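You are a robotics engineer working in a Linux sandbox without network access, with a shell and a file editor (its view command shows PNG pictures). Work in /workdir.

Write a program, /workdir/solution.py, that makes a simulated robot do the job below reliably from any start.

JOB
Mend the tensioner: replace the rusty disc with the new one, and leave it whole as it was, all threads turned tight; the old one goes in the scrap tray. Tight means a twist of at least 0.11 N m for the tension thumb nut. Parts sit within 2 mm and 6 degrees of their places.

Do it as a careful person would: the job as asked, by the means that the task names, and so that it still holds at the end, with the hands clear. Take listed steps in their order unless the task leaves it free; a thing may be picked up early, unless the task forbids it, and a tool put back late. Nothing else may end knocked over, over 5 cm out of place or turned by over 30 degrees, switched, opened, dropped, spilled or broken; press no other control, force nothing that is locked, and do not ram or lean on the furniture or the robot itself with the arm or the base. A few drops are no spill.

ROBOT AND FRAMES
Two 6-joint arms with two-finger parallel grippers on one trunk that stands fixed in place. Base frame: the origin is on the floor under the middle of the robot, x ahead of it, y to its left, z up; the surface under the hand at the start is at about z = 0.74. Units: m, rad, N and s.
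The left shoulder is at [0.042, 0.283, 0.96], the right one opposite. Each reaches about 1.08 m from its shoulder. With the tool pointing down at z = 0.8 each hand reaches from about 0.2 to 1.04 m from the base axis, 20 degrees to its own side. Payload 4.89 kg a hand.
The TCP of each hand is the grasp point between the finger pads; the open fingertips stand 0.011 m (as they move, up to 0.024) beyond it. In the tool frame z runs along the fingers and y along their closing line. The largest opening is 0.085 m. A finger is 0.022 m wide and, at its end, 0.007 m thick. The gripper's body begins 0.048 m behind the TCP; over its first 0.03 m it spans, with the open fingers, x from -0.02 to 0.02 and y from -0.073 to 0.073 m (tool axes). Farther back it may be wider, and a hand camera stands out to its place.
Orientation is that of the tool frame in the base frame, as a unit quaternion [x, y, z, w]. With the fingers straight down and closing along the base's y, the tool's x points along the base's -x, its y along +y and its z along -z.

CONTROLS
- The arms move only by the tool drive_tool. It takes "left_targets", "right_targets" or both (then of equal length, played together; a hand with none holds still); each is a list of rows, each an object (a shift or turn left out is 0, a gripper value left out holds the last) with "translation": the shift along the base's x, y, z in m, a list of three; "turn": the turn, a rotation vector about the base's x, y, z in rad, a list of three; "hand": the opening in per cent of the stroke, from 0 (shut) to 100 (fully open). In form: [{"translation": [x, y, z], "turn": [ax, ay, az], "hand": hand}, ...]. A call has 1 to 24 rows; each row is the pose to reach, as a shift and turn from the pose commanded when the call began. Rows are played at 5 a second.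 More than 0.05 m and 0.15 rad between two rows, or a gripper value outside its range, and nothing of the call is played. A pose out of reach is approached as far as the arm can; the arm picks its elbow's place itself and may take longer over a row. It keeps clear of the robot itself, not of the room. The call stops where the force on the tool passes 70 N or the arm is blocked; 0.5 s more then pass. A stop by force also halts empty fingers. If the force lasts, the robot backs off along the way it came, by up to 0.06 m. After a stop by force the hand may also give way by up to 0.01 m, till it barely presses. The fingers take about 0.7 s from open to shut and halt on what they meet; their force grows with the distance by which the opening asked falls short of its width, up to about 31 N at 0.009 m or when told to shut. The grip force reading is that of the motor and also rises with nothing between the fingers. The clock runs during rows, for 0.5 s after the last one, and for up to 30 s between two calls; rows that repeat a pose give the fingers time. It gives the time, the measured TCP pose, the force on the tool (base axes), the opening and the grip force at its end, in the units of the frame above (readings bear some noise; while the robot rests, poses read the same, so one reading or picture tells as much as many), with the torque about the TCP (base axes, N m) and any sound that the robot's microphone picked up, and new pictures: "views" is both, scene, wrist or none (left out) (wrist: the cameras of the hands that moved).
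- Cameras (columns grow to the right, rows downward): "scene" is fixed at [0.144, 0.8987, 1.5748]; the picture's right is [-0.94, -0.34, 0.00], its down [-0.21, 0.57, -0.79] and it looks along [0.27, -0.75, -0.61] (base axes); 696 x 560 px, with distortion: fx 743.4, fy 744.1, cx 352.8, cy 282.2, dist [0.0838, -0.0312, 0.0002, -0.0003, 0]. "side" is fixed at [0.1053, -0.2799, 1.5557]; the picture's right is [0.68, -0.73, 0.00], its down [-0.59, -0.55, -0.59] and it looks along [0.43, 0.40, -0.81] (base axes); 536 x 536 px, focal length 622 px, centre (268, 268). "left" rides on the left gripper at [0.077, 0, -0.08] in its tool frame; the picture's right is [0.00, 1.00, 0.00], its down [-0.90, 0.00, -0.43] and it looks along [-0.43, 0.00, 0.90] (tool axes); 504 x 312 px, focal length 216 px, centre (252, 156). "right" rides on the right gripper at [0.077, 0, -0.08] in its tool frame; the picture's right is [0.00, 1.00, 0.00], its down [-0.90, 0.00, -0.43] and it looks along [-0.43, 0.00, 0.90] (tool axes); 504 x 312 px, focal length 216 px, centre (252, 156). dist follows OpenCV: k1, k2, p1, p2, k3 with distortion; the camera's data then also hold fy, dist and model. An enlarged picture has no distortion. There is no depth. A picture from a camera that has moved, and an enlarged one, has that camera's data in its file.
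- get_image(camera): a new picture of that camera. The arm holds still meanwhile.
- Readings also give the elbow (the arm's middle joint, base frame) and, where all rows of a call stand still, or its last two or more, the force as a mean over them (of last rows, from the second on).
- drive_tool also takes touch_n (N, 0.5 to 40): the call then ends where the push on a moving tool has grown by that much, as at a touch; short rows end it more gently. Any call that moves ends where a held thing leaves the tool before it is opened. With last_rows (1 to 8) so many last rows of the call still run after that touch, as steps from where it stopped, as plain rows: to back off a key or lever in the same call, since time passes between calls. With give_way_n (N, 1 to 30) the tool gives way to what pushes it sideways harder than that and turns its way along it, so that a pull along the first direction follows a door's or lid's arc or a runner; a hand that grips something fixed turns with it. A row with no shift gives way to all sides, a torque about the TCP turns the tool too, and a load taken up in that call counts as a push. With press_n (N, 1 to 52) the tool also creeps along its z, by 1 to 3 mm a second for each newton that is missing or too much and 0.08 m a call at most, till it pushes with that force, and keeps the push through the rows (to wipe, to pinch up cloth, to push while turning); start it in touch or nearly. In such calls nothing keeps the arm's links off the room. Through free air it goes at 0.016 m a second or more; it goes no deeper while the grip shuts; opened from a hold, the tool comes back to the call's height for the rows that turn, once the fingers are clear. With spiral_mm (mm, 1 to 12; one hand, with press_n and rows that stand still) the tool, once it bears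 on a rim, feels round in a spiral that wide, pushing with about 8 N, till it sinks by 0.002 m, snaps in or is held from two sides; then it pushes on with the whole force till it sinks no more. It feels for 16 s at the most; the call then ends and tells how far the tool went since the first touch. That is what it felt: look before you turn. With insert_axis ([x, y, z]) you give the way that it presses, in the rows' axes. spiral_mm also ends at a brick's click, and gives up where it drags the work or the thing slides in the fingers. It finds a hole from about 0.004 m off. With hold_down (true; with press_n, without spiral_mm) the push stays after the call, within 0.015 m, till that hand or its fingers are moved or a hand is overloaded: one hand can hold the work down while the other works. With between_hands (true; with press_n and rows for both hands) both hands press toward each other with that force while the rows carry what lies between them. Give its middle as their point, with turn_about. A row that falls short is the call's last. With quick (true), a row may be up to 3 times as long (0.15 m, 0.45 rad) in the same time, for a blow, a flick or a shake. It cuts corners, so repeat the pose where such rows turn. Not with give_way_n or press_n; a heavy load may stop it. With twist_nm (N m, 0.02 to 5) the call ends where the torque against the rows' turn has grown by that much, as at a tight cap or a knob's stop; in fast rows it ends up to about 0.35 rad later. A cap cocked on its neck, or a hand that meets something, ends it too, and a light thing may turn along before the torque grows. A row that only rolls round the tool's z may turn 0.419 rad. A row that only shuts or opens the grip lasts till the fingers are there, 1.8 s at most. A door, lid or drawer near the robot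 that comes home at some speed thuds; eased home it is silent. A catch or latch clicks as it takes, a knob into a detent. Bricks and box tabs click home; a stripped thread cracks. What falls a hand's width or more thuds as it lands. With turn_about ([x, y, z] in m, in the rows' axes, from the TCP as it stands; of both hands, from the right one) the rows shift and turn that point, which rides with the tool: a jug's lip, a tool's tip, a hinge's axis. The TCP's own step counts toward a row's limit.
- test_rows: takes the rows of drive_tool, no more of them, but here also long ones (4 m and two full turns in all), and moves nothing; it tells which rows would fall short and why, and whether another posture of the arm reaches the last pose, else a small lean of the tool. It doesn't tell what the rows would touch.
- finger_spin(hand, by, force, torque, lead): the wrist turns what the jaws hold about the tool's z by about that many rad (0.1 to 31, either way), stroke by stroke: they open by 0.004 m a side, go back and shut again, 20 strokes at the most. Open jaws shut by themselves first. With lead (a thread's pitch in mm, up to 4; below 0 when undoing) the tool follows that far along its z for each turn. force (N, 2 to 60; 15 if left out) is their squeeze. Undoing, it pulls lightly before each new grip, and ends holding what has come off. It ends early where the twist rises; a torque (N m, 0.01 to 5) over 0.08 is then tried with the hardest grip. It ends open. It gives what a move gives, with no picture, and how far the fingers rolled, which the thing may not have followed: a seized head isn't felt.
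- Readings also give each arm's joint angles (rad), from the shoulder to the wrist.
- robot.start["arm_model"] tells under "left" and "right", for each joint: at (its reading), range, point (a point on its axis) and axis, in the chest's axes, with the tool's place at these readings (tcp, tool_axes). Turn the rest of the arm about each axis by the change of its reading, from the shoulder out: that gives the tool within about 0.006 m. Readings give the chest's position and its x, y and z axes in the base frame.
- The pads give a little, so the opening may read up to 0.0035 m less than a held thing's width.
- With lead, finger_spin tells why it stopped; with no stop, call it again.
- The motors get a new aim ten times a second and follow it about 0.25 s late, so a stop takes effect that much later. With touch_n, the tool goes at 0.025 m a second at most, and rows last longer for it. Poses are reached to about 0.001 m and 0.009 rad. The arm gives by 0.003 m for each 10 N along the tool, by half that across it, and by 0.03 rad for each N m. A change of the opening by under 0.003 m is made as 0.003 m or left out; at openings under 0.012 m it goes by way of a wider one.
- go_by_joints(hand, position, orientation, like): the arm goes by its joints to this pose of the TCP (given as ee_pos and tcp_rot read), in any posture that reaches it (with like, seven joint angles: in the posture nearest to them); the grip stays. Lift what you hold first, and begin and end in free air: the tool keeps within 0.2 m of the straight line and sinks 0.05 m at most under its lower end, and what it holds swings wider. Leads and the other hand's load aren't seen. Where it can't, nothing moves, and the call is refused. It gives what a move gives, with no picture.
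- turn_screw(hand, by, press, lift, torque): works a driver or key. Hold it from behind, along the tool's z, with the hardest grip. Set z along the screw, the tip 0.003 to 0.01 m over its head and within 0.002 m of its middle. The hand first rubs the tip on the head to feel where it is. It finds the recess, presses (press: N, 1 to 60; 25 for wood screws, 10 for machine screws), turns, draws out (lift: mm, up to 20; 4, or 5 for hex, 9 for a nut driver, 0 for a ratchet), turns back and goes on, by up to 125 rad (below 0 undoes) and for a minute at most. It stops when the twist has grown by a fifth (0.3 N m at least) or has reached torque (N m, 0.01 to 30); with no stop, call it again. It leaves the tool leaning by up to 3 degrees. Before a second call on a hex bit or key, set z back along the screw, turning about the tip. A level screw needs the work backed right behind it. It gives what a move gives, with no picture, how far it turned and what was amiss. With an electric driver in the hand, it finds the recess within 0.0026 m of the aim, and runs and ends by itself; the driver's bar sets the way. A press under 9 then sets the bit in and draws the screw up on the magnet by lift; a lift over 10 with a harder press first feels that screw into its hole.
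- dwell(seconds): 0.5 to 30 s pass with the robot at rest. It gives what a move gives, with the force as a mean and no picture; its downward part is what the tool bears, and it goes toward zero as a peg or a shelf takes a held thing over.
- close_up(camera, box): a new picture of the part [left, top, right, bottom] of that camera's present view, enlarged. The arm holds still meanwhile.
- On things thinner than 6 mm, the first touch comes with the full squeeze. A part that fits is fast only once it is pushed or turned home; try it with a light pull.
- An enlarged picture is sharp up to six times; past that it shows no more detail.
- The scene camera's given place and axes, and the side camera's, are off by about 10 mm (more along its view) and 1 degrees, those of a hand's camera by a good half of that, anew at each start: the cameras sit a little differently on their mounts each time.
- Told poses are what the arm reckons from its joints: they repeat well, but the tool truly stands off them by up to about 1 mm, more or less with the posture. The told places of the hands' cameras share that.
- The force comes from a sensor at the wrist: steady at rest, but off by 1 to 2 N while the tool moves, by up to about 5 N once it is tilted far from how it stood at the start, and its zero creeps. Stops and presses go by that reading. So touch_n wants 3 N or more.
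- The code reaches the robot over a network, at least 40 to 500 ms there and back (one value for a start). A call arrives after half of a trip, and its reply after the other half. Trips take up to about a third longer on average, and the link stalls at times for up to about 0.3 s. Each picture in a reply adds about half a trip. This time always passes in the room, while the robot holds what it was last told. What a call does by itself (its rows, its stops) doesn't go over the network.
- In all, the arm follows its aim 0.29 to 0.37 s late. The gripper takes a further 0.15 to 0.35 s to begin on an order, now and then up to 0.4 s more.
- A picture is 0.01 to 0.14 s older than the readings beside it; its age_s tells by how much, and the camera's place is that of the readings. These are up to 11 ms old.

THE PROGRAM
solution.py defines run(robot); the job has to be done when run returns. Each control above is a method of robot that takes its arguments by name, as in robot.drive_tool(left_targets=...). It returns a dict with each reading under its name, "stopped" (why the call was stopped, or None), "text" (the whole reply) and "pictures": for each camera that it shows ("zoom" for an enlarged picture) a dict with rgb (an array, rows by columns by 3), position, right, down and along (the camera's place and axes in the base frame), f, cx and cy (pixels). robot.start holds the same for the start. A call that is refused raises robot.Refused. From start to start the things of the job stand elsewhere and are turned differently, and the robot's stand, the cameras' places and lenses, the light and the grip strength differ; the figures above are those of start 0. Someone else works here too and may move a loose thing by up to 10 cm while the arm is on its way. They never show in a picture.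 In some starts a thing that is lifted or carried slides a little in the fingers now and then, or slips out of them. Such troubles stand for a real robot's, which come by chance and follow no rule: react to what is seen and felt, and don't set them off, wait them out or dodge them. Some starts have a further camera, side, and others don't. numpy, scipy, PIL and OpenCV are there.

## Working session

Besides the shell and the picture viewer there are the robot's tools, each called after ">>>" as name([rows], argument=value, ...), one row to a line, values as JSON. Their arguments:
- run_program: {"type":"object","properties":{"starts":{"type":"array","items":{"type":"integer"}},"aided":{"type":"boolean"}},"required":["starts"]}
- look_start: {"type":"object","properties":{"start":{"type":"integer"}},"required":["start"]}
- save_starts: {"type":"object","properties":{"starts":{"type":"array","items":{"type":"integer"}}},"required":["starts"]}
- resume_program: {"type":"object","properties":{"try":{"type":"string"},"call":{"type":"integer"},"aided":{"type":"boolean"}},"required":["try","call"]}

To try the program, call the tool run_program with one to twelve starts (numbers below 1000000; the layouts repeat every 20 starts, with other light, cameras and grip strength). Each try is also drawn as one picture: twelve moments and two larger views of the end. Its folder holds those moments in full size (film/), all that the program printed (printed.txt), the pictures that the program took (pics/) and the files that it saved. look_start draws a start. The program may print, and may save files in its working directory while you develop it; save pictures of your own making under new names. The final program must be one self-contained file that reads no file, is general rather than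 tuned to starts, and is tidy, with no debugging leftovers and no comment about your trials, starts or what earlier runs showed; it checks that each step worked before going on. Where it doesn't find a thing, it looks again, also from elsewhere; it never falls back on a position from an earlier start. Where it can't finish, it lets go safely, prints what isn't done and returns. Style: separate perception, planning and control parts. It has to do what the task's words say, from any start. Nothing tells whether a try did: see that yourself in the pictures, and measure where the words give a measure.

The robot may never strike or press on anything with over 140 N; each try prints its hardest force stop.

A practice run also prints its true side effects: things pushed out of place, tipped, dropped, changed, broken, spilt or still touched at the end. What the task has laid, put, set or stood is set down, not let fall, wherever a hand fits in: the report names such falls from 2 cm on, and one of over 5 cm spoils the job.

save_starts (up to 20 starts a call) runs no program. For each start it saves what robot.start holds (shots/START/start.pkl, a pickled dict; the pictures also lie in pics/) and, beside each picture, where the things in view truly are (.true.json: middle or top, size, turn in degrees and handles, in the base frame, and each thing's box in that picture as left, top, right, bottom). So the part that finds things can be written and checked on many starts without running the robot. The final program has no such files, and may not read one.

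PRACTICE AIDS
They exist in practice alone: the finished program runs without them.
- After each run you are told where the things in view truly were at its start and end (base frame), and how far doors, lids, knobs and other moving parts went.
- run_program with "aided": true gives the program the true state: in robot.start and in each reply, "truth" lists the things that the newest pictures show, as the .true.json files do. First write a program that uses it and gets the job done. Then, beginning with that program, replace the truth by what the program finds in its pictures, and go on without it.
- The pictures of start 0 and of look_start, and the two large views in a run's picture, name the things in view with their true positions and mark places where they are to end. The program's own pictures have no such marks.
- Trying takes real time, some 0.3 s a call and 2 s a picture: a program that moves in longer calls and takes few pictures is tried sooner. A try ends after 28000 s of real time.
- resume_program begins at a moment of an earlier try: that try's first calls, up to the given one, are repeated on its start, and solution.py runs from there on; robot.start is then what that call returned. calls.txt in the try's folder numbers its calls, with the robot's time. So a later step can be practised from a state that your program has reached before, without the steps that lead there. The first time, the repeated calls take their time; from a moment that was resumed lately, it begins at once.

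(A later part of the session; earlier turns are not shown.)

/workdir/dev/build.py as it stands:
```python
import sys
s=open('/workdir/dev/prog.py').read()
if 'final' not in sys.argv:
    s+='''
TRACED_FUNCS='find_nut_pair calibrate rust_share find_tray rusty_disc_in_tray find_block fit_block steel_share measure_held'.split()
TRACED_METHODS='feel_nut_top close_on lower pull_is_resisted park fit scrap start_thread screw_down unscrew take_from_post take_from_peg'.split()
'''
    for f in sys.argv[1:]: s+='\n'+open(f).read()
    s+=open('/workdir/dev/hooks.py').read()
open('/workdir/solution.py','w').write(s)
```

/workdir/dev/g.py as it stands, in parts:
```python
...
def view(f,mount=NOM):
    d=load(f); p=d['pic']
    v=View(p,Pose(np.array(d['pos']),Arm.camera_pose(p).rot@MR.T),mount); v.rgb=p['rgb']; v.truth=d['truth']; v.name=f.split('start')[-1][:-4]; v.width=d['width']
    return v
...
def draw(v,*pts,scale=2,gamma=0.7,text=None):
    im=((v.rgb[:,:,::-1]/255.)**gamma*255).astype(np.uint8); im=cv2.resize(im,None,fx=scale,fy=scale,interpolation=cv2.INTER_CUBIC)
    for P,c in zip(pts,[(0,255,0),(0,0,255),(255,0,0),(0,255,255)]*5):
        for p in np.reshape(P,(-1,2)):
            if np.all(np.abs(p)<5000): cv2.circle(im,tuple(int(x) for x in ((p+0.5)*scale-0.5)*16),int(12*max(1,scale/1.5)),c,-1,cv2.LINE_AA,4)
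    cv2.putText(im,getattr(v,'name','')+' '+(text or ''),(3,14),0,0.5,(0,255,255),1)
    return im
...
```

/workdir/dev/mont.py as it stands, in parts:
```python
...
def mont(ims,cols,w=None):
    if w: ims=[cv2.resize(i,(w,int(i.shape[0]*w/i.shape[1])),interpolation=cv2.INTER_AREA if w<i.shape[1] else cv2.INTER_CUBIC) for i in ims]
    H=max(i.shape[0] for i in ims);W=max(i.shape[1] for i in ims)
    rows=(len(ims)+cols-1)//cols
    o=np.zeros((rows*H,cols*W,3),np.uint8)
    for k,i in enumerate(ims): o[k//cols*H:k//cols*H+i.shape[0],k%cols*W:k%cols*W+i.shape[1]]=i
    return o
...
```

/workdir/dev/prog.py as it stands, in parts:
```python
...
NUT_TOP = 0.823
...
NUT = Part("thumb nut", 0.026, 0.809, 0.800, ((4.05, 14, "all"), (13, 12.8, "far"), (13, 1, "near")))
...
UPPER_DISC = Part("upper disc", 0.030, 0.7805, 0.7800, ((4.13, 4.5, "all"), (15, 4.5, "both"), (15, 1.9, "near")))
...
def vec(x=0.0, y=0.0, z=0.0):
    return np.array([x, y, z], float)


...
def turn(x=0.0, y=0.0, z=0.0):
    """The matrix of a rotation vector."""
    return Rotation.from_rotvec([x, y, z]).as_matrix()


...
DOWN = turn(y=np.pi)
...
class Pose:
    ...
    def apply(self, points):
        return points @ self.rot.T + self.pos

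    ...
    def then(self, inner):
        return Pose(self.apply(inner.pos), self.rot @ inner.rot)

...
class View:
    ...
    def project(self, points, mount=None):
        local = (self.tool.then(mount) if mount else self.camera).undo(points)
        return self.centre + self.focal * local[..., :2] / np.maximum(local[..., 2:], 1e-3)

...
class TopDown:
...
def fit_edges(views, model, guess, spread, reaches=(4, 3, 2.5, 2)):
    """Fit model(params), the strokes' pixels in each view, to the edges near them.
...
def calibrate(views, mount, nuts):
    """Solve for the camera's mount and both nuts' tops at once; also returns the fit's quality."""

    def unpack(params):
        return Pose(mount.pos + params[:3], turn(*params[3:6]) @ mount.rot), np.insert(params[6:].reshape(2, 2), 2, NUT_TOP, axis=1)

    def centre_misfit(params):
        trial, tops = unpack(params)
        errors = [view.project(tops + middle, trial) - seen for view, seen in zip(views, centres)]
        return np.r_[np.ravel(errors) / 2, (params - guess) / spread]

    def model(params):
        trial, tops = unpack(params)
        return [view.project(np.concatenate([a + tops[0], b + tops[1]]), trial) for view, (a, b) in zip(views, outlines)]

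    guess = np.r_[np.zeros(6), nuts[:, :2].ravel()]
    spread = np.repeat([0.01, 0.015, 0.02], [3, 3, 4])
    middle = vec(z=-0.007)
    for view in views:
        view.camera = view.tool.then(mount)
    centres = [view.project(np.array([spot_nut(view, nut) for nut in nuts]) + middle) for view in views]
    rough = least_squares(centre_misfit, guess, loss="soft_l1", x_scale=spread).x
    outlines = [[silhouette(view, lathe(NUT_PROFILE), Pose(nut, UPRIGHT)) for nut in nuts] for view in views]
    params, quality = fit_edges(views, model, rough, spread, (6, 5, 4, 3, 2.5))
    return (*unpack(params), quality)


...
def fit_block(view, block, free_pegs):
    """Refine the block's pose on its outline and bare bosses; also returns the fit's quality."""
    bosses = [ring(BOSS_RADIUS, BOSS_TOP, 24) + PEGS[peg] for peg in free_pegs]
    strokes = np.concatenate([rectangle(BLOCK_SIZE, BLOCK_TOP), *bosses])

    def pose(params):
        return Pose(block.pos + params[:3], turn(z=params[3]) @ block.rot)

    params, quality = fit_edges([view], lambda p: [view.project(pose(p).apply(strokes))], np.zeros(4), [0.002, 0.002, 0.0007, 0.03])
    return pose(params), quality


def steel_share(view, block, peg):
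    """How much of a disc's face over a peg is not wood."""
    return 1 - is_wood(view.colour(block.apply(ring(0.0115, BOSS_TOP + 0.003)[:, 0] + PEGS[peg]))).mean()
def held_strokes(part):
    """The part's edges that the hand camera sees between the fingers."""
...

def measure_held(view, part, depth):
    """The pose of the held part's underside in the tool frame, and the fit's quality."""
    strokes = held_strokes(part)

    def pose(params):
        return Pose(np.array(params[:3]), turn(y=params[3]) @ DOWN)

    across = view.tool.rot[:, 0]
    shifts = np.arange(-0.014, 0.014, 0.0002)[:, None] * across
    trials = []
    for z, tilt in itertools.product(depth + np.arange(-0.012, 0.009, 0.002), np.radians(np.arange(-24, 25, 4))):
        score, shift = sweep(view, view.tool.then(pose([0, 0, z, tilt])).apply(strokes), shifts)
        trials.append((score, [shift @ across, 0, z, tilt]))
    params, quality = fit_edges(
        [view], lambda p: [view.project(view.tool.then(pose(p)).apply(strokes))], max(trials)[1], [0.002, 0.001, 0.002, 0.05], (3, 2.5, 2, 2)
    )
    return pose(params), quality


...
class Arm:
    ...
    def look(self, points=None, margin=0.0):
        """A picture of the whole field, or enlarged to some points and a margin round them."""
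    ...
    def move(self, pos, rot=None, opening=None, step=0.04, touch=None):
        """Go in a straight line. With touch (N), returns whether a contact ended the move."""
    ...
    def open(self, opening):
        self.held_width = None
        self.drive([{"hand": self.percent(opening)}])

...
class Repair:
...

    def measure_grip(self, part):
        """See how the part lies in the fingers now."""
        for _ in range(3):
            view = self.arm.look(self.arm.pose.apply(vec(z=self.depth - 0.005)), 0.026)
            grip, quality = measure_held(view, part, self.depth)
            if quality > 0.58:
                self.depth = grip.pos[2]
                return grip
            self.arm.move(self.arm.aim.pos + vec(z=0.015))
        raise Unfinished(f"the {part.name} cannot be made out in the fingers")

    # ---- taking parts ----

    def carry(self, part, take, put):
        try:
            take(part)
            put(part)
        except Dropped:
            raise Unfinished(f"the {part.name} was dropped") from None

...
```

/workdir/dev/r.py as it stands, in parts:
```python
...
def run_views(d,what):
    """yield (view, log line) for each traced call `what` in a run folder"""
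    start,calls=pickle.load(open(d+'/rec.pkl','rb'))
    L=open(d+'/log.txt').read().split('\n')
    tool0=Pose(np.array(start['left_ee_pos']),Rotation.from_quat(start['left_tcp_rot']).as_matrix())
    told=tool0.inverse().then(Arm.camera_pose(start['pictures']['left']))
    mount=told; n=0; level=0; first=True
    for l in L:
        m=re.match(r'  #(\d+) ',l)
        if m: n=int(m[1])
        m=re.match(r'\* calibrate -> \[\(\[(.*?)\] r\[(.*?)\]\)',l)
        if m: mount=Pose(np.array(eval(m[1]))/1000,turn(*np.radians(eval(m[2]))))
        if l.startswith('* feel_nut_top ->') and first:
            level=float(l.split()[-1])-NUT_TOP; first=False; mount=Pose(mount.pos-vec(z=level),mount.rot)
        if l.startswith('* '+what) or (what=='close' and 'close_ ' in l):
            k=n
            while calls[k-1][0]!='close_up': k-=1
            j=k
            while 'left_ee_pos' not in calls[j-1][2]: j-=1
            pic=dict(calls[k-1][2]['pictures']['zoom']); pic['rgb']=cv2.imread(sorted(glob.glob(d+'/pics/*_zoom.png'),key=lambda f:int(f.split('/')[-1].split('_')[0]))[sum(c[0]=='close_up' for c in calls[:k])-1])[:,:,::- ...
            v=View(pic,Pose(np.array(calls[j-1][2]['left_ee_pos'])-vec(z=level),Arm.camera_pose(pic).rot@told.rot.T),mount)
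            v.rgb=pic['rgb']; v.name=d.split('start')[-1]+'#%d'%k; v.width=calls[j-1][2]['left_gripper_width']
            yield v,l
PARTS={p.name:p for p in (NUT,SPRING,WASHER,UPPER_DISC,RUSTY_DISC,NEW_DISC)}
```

View /workdir/dev/m1.png

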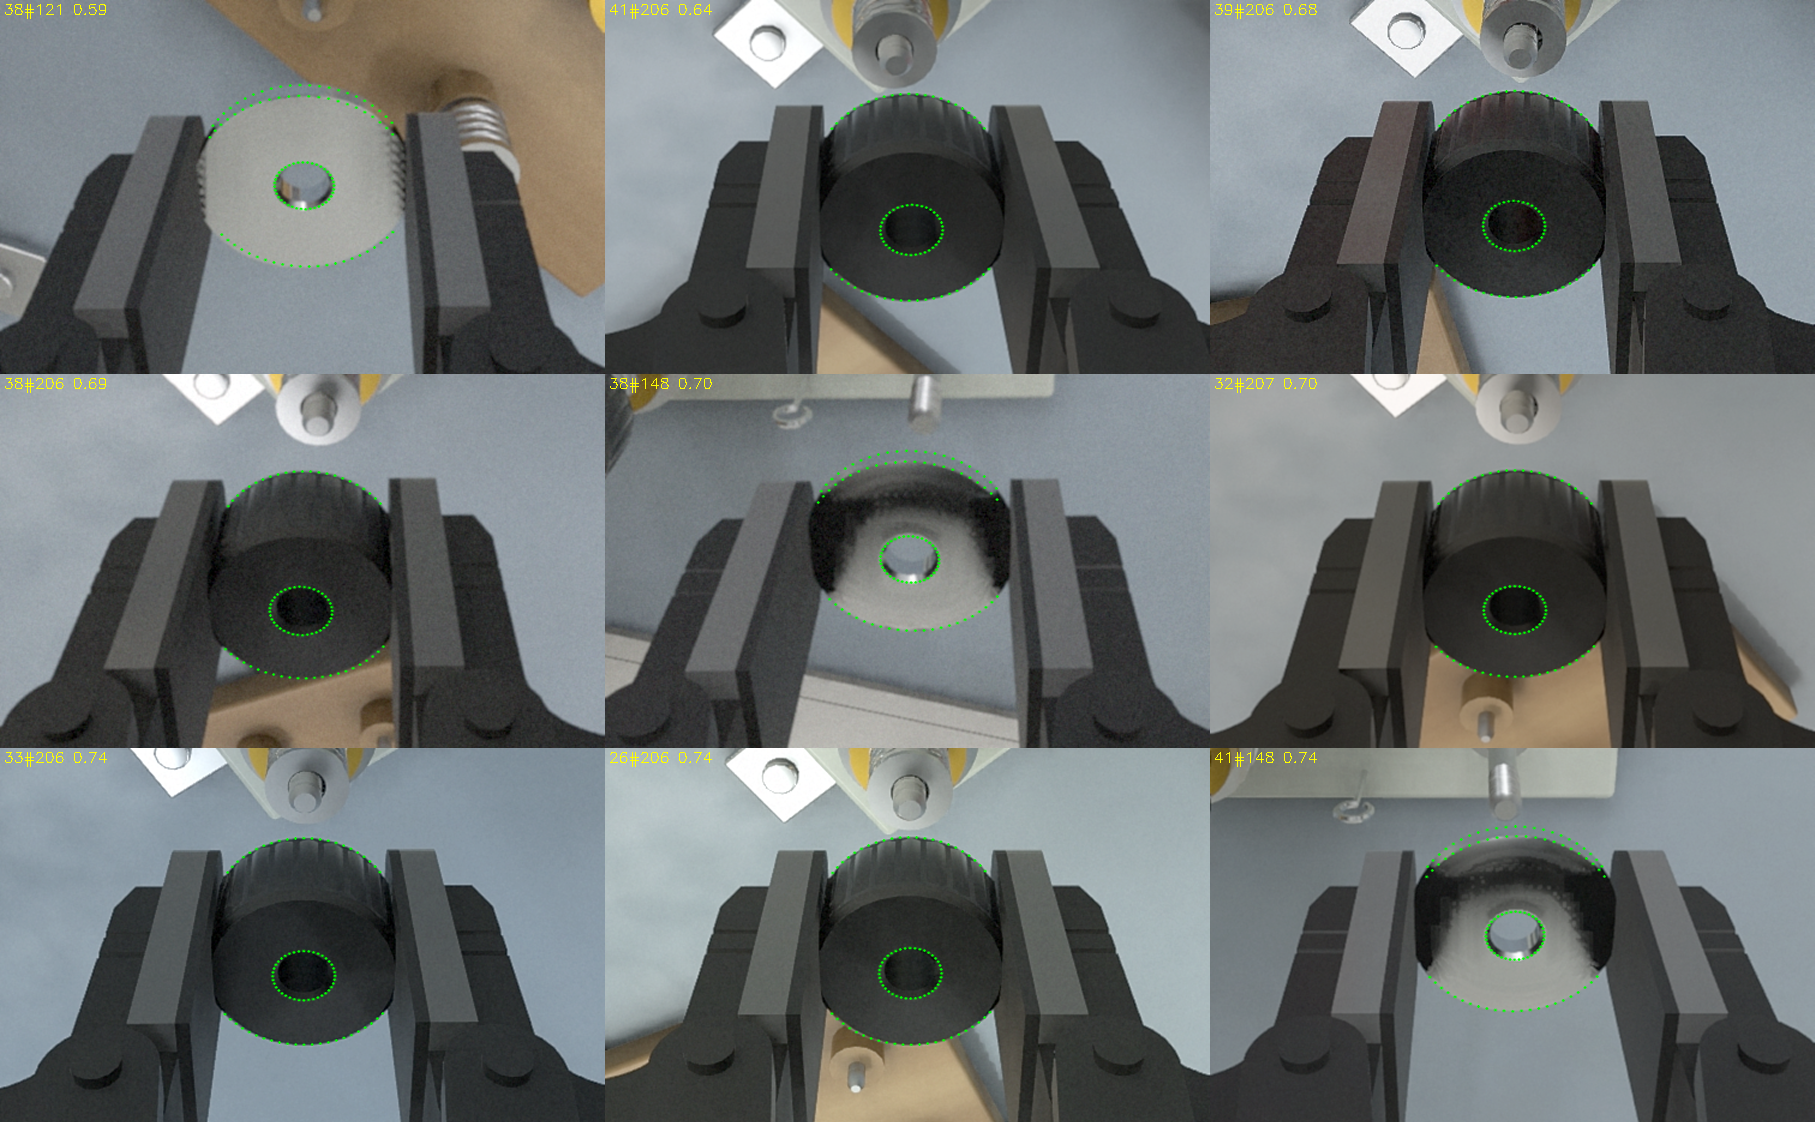

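```bash
cd /workdir && python3 - <<'E'
s=open('dev/prog.py').read()
old=s[s.index('    params, quality = fit_edges(\n        [view], lambda p: [view.project(view.tool.then(pose(p))'):s.index('    return pose(params), quality\n\n\n# ======================================================================================\n# Planning')]
new='''    params, quality = fit_edges([view], model, max(trials)[1], [0.002, 0.001, 0.002, 0.05], (3, 2.5, 2, 2))
    if abs(params[3]) < np.radians(3):
        # A slight tilt cannot be told from a change of distance, so the part counts as square.
        params, quality = fit_edges([view], model, [*params[:3], 0], [0.002, 0.001, 0.002, 1e-4], (3, 2.5, 2, 2))
'''
s=s.replace(old,new)
s=s.replace('''        return Pose(np.array(params[:3]), turn(y=params[3]) @ DOWN)

''','''        return Pose(np.array(params[:3]), turn(y=params[3]) @ DOWN)

    def model(params):
        return [view.project(view.tool.then(pose(params)).apply(strokes))]

''')
open('dev/prog.py','w').write(s)
E
cat > /tmp/t3.py <<'E'
import sys; sys.path.insert(0,'/workdir/dev')
from r import *
res={}
for d in sorted(glob.glob('runs/01[12]_*')):
    L=open(d+'/log.txt').read().split('\n')
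    for v,l in run_views(d,'measure_held'):
        part=PARTS[l[15:].split(' ->')[0]]
        i=L.index(l); old=eval(re.search(r'\(\[(.*?)\]',l)[1])
        j=[k for k in range(i,len(L)) if L[k].startswith('* lower')][0]
        if 'touch' not in L[j-1].split('}')[-1]: continue
        z=eval(re.search(r'\[(.*?)\]',L[j-1])[1])[2]
        lev=float([x for x in L if x.startswith('* feel_nut_top')][0].split()[-1])-NUT_TOP
        z-=lev
        seat=0.762 if z<0.79 else (0.815 if part is NUT else part.seat)
        g,q2=measure_held(v,part,0.021)
        res.setdefault((part.name,seat),[]).append((old[2]-(z-seat)*1000,g.pos[2]*1000-(z-seat)*1000,old[0],g.pos[0]*1000,q2))
for k,r in res.items():
    r=np.array(r); print(k,len(r),'mean',r.mean(0).round(2),'std',r.std(0).round(2),'minq',r[:,4].min().round(2)); print('    old',r[:,0].round(1)); print('    new',r[:,1].round(1))
E
python3 /tmp/t3.py
```

```text
('thumb nut', 0.762) 9 mean [ 0.14  0.13 -0.61 -0.6   0.84] std [0.38 0.42 0.52 0.55 0.03] minq 0.78
    old [ 0.2  0.5  0.6 -0.3 -0.6  0.6  0.   0.1  0.2]
    new [ 0.1  0.5  0.6 -0.3 -0.7  0.6 -0.   0.1  0.4]
('spring', 0.762) 4 mean [ 0.5   0.47 -0.22 -0.24  0.89] std [0.34 0.35 0.36 0.37 0.04] minq 0.84
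    old [0.9 0.7 0.4 0. ]
    new [ 0.9  0.7  0.4 -0.1]
('washer', 0.762) 9 mean [ 0.53  0.35 -0.5  -0.36  0.95] std [0.43 0.4  0.52 0.44 0.02] minq 0.91
    old [ 0.5  1.2  0.3 -0.3  0.7  0.5  0.9  0.1  0.9]
    new [ 0.5  0.9  0.4 -0.6  0.6  0.3  0.4  0.   0.7]
('upper disc', 0.762) 10 mean [-0.04 -0.13 -0.05  0.02  0.85] std [0.59 0.59 0.58 0.53 0.1 ] minq 0.58
    old [ 0.1  1.   0.3 -0.2 -0.5  0.2  0.1 -1.4 -0.2  0.2]
    new [-0.2  0.6  0.4 -0.1 -0.5  0.5 -0.3 -1.5 -0.2  0.1]
('spring', 0.791) 5 mean [ 0.04 -0.03 -0.04 -0.04  0.91] std [0.26 0.23 0.3  0.33 0.04] minq 0.83
    old [ 0.3 -0.4  0.   0.3  0. ]
    new [ 0.1 -0.4 -0.1  0.3 -0.1]
('thumb nut', 0.815) 20 mean [0.26 0.23 0.07 0.11 0.76] std [0.4  0.44 0.3  0.27 0.05] minq 0.64
    old [ 0.3  0.5  0.7  0.8  0.5  0.6 -0.4 -0.3 -0.5 -0.5  0.4  0.3  0.3  0.3  0.5  0.4 -0.2  0.2  0.6  0.7]
    new [ 0.3  0.4  0.7  0.8  0.6  0.7 -0.4 -0.4 -0.6 -0.6  0.5  0.3  0.2  0.2  0.4  0.3 -0.3  0.1  0.7  0.7]
('new disc', 0.776) 6 mean [ 0.    0.16  0.05 -0.11  0.78] std [0.41 0.37 0.48 0.53 0.05] minq 0.7
    old [-0.1 -0.3  0.2  0.1 -0.6  0.7]
    new [ 0.4 -0.2  0.3  0.2 -0.4  0.7]
('washer', 0.785) 2 mean [-2.8  -2.94  0.1   0.2   0.96] std [0.6  0.52 0.7  0.78 0.01] minq 0.95
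    old [-3.4 -2.2]
    new [-3.5 -2.4]
```

```bash
cd /workdir && cat > /tmp/t4.py <<'E'
import sys; sys.path.insert(0,'/workdir/dev')
from r import *
ims=[]
for v,l in run_views('runs/012_start38','measure_held upper'):
    g,q=measure_held(v,UPPER_DISC,0.023); print(g.pos,q)
    for G in (g,Pose(vec(-0.0008,0.0003,0.0235),DOWN)):
        im=draw(v,v.project(v.tool.then(G).apply(held_strokes(UPPER_DISC)))[::2,0],scale=4,gamma=1)
        ims.append(im[200:950,600:1450])
cv2.imwrite('dev/m1.png',mont(ims,2))
E
python3 /tmp/t4.py; grep -n -A12 "take_from_post upper" runs/012_start38/log.txt | cut -c1-150;  grep -B3 "close_on upper" runs/012_start38/log.txt | cut -c1-150
```

```text
[0.001 0.    0.021] 0.5801046336456447
[-0.001  0.     0.021] 0.794956157190774
164:* take_from_post upper disc -> None
165-  #117 drive_ t244.7 [0.4639, 0.1989, 0.8904] j0.208 w0.0295 F[-0.3, -0.5, 0.2] T0.01   
166-  #118 close_ tNone None j0 wNone FNone T0   
167-* find_block -> ([433.8, 198.8, 0.0] r[-0.0, -0.0, -109.2])
168-* fit_block -> [([433.8, 198.8, -0.3] r[-0.0, -0.0, -109.2]) 0.9336]
169-  #119 drive_ t247.4 [0.4415, 0.1488, 0.8402] j0.777 w0.0295 F[-0.3, -0.2, 0.2] T0.01   
170-  #120 close_ tNone None j0 wNone FNone T0   
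171-* fit_block -> [([433.8, 198.4, 0.2] r[-0.0, -0.0, -109.3]) 0.7441]
172-  #121 close_ tNone None j0 wNone FNone T0   
173-* measure_held upper disc -> [([1.2, 0.3, 21.2] r[-0.0, -179.1, -0.0]) 0.5985]
174-  #122 drive_ t250.5 [0.4427, 0.1483, 0.7957] j0.782 w0.0295 F[-0.6, -0.1, 0.0] T0.0   
175-  #123 drive_ t252.7 [0.4429, 0.1483, 0.7848] j0.782 w0.0295 F[-0.1, -0.1, 0.8] T0.0 {'touch_n': 4} stopped in row 5 (left hand): touch 
176-* lower -> 0.7634
  #113 drive_ t236.1 [0.5655, 0.0644, 0.8259] j0.396 w0.0387 F[-0.6, -0.1, 0.8] T0.02   
  #114 drive_ t238.3 [0.565, 0.0636, 0.8033] j0.398 w0.0387 F[-0.5, -0.3, 0.6] T0.02 {'touch_n': 6}  
  #115 drive_ t240.3 [0.5652, 0.0638, 0.8037] j0.396 w0.0301 F[-0.9, 0.3, 0.7] T0.02   
* close_on upper disc -> True
--
  #157 drive_ t317.1 [0.4414, 0.149, 0.8072] j0.777 w0.0391 F[0.0, -0.1, 0.5] T0.03   
  #158 drive_ t319.2 [0.4416, 0.149, 0.7828] j0.777 w0.0391 F[-0.2, 0.0, 0.4] T0.01 {'touch_n': 6}  
  #159 drive_ t321.2 [0.4415, 0.1489, 0.783] j0.777 w0.0295 F[0.1, -0.2, 1.0] T0.01   
* close_on upper disc -> True
```

View /workdir/dev/m1.png

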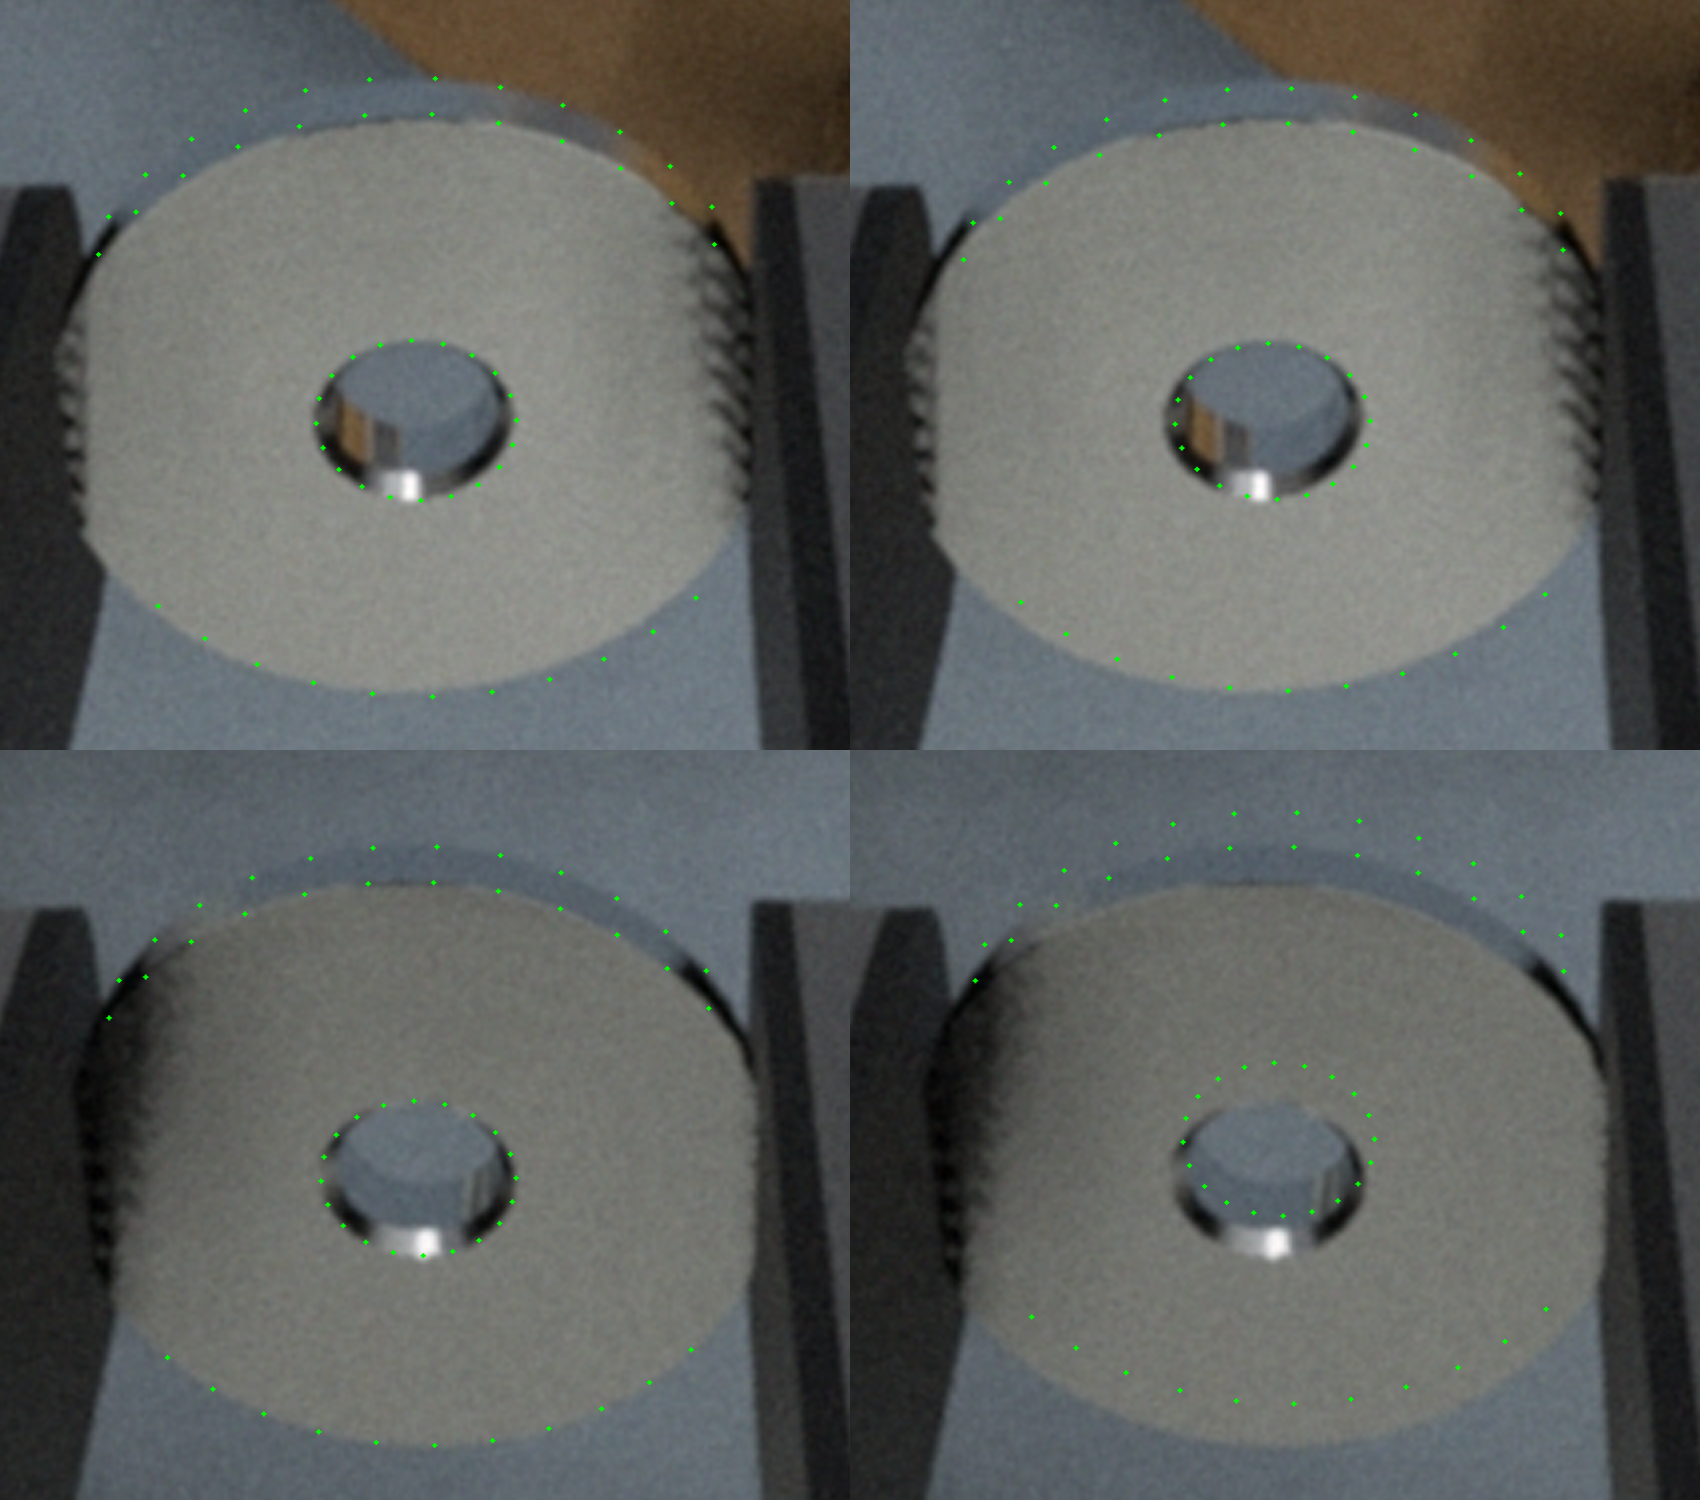

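```bash
cd /workdir && python3 - <<'E'
s=open('dev/prog.py').read()
a=s.index('    if abs(params[3]) < np.radians(3):'); b=s.index('    return pose(params), quality',a)
s=s[:a]+s[b:]
old=s[s.index('    def measure_grip'):s.index('    # ---- taking parts')]
new='''    def measure_grip(self, part):
        """See how the part lies in the fingers now; where it cannot be made out, as it was gripped."""
        for _ in range(3):
            view = self.arm.look(self.arm.pose.apply(vec(z=self.depth - 0.005)), 0.026)
            grip, quality = measure_held(view, part, self.depth)
            if quality > 0.6:
                self.depth = grip.pos[2]
                return grip
            self.arm.move(self.arm.aim.pos + vec(z=0.015))
        return Pose(vec(z=self.depth), DOWN)

'''
s=s.replace(old,new)
open('dev/prog.py','w').write(s)
E
python3 dev/build.py
```

```text
(no output)
```

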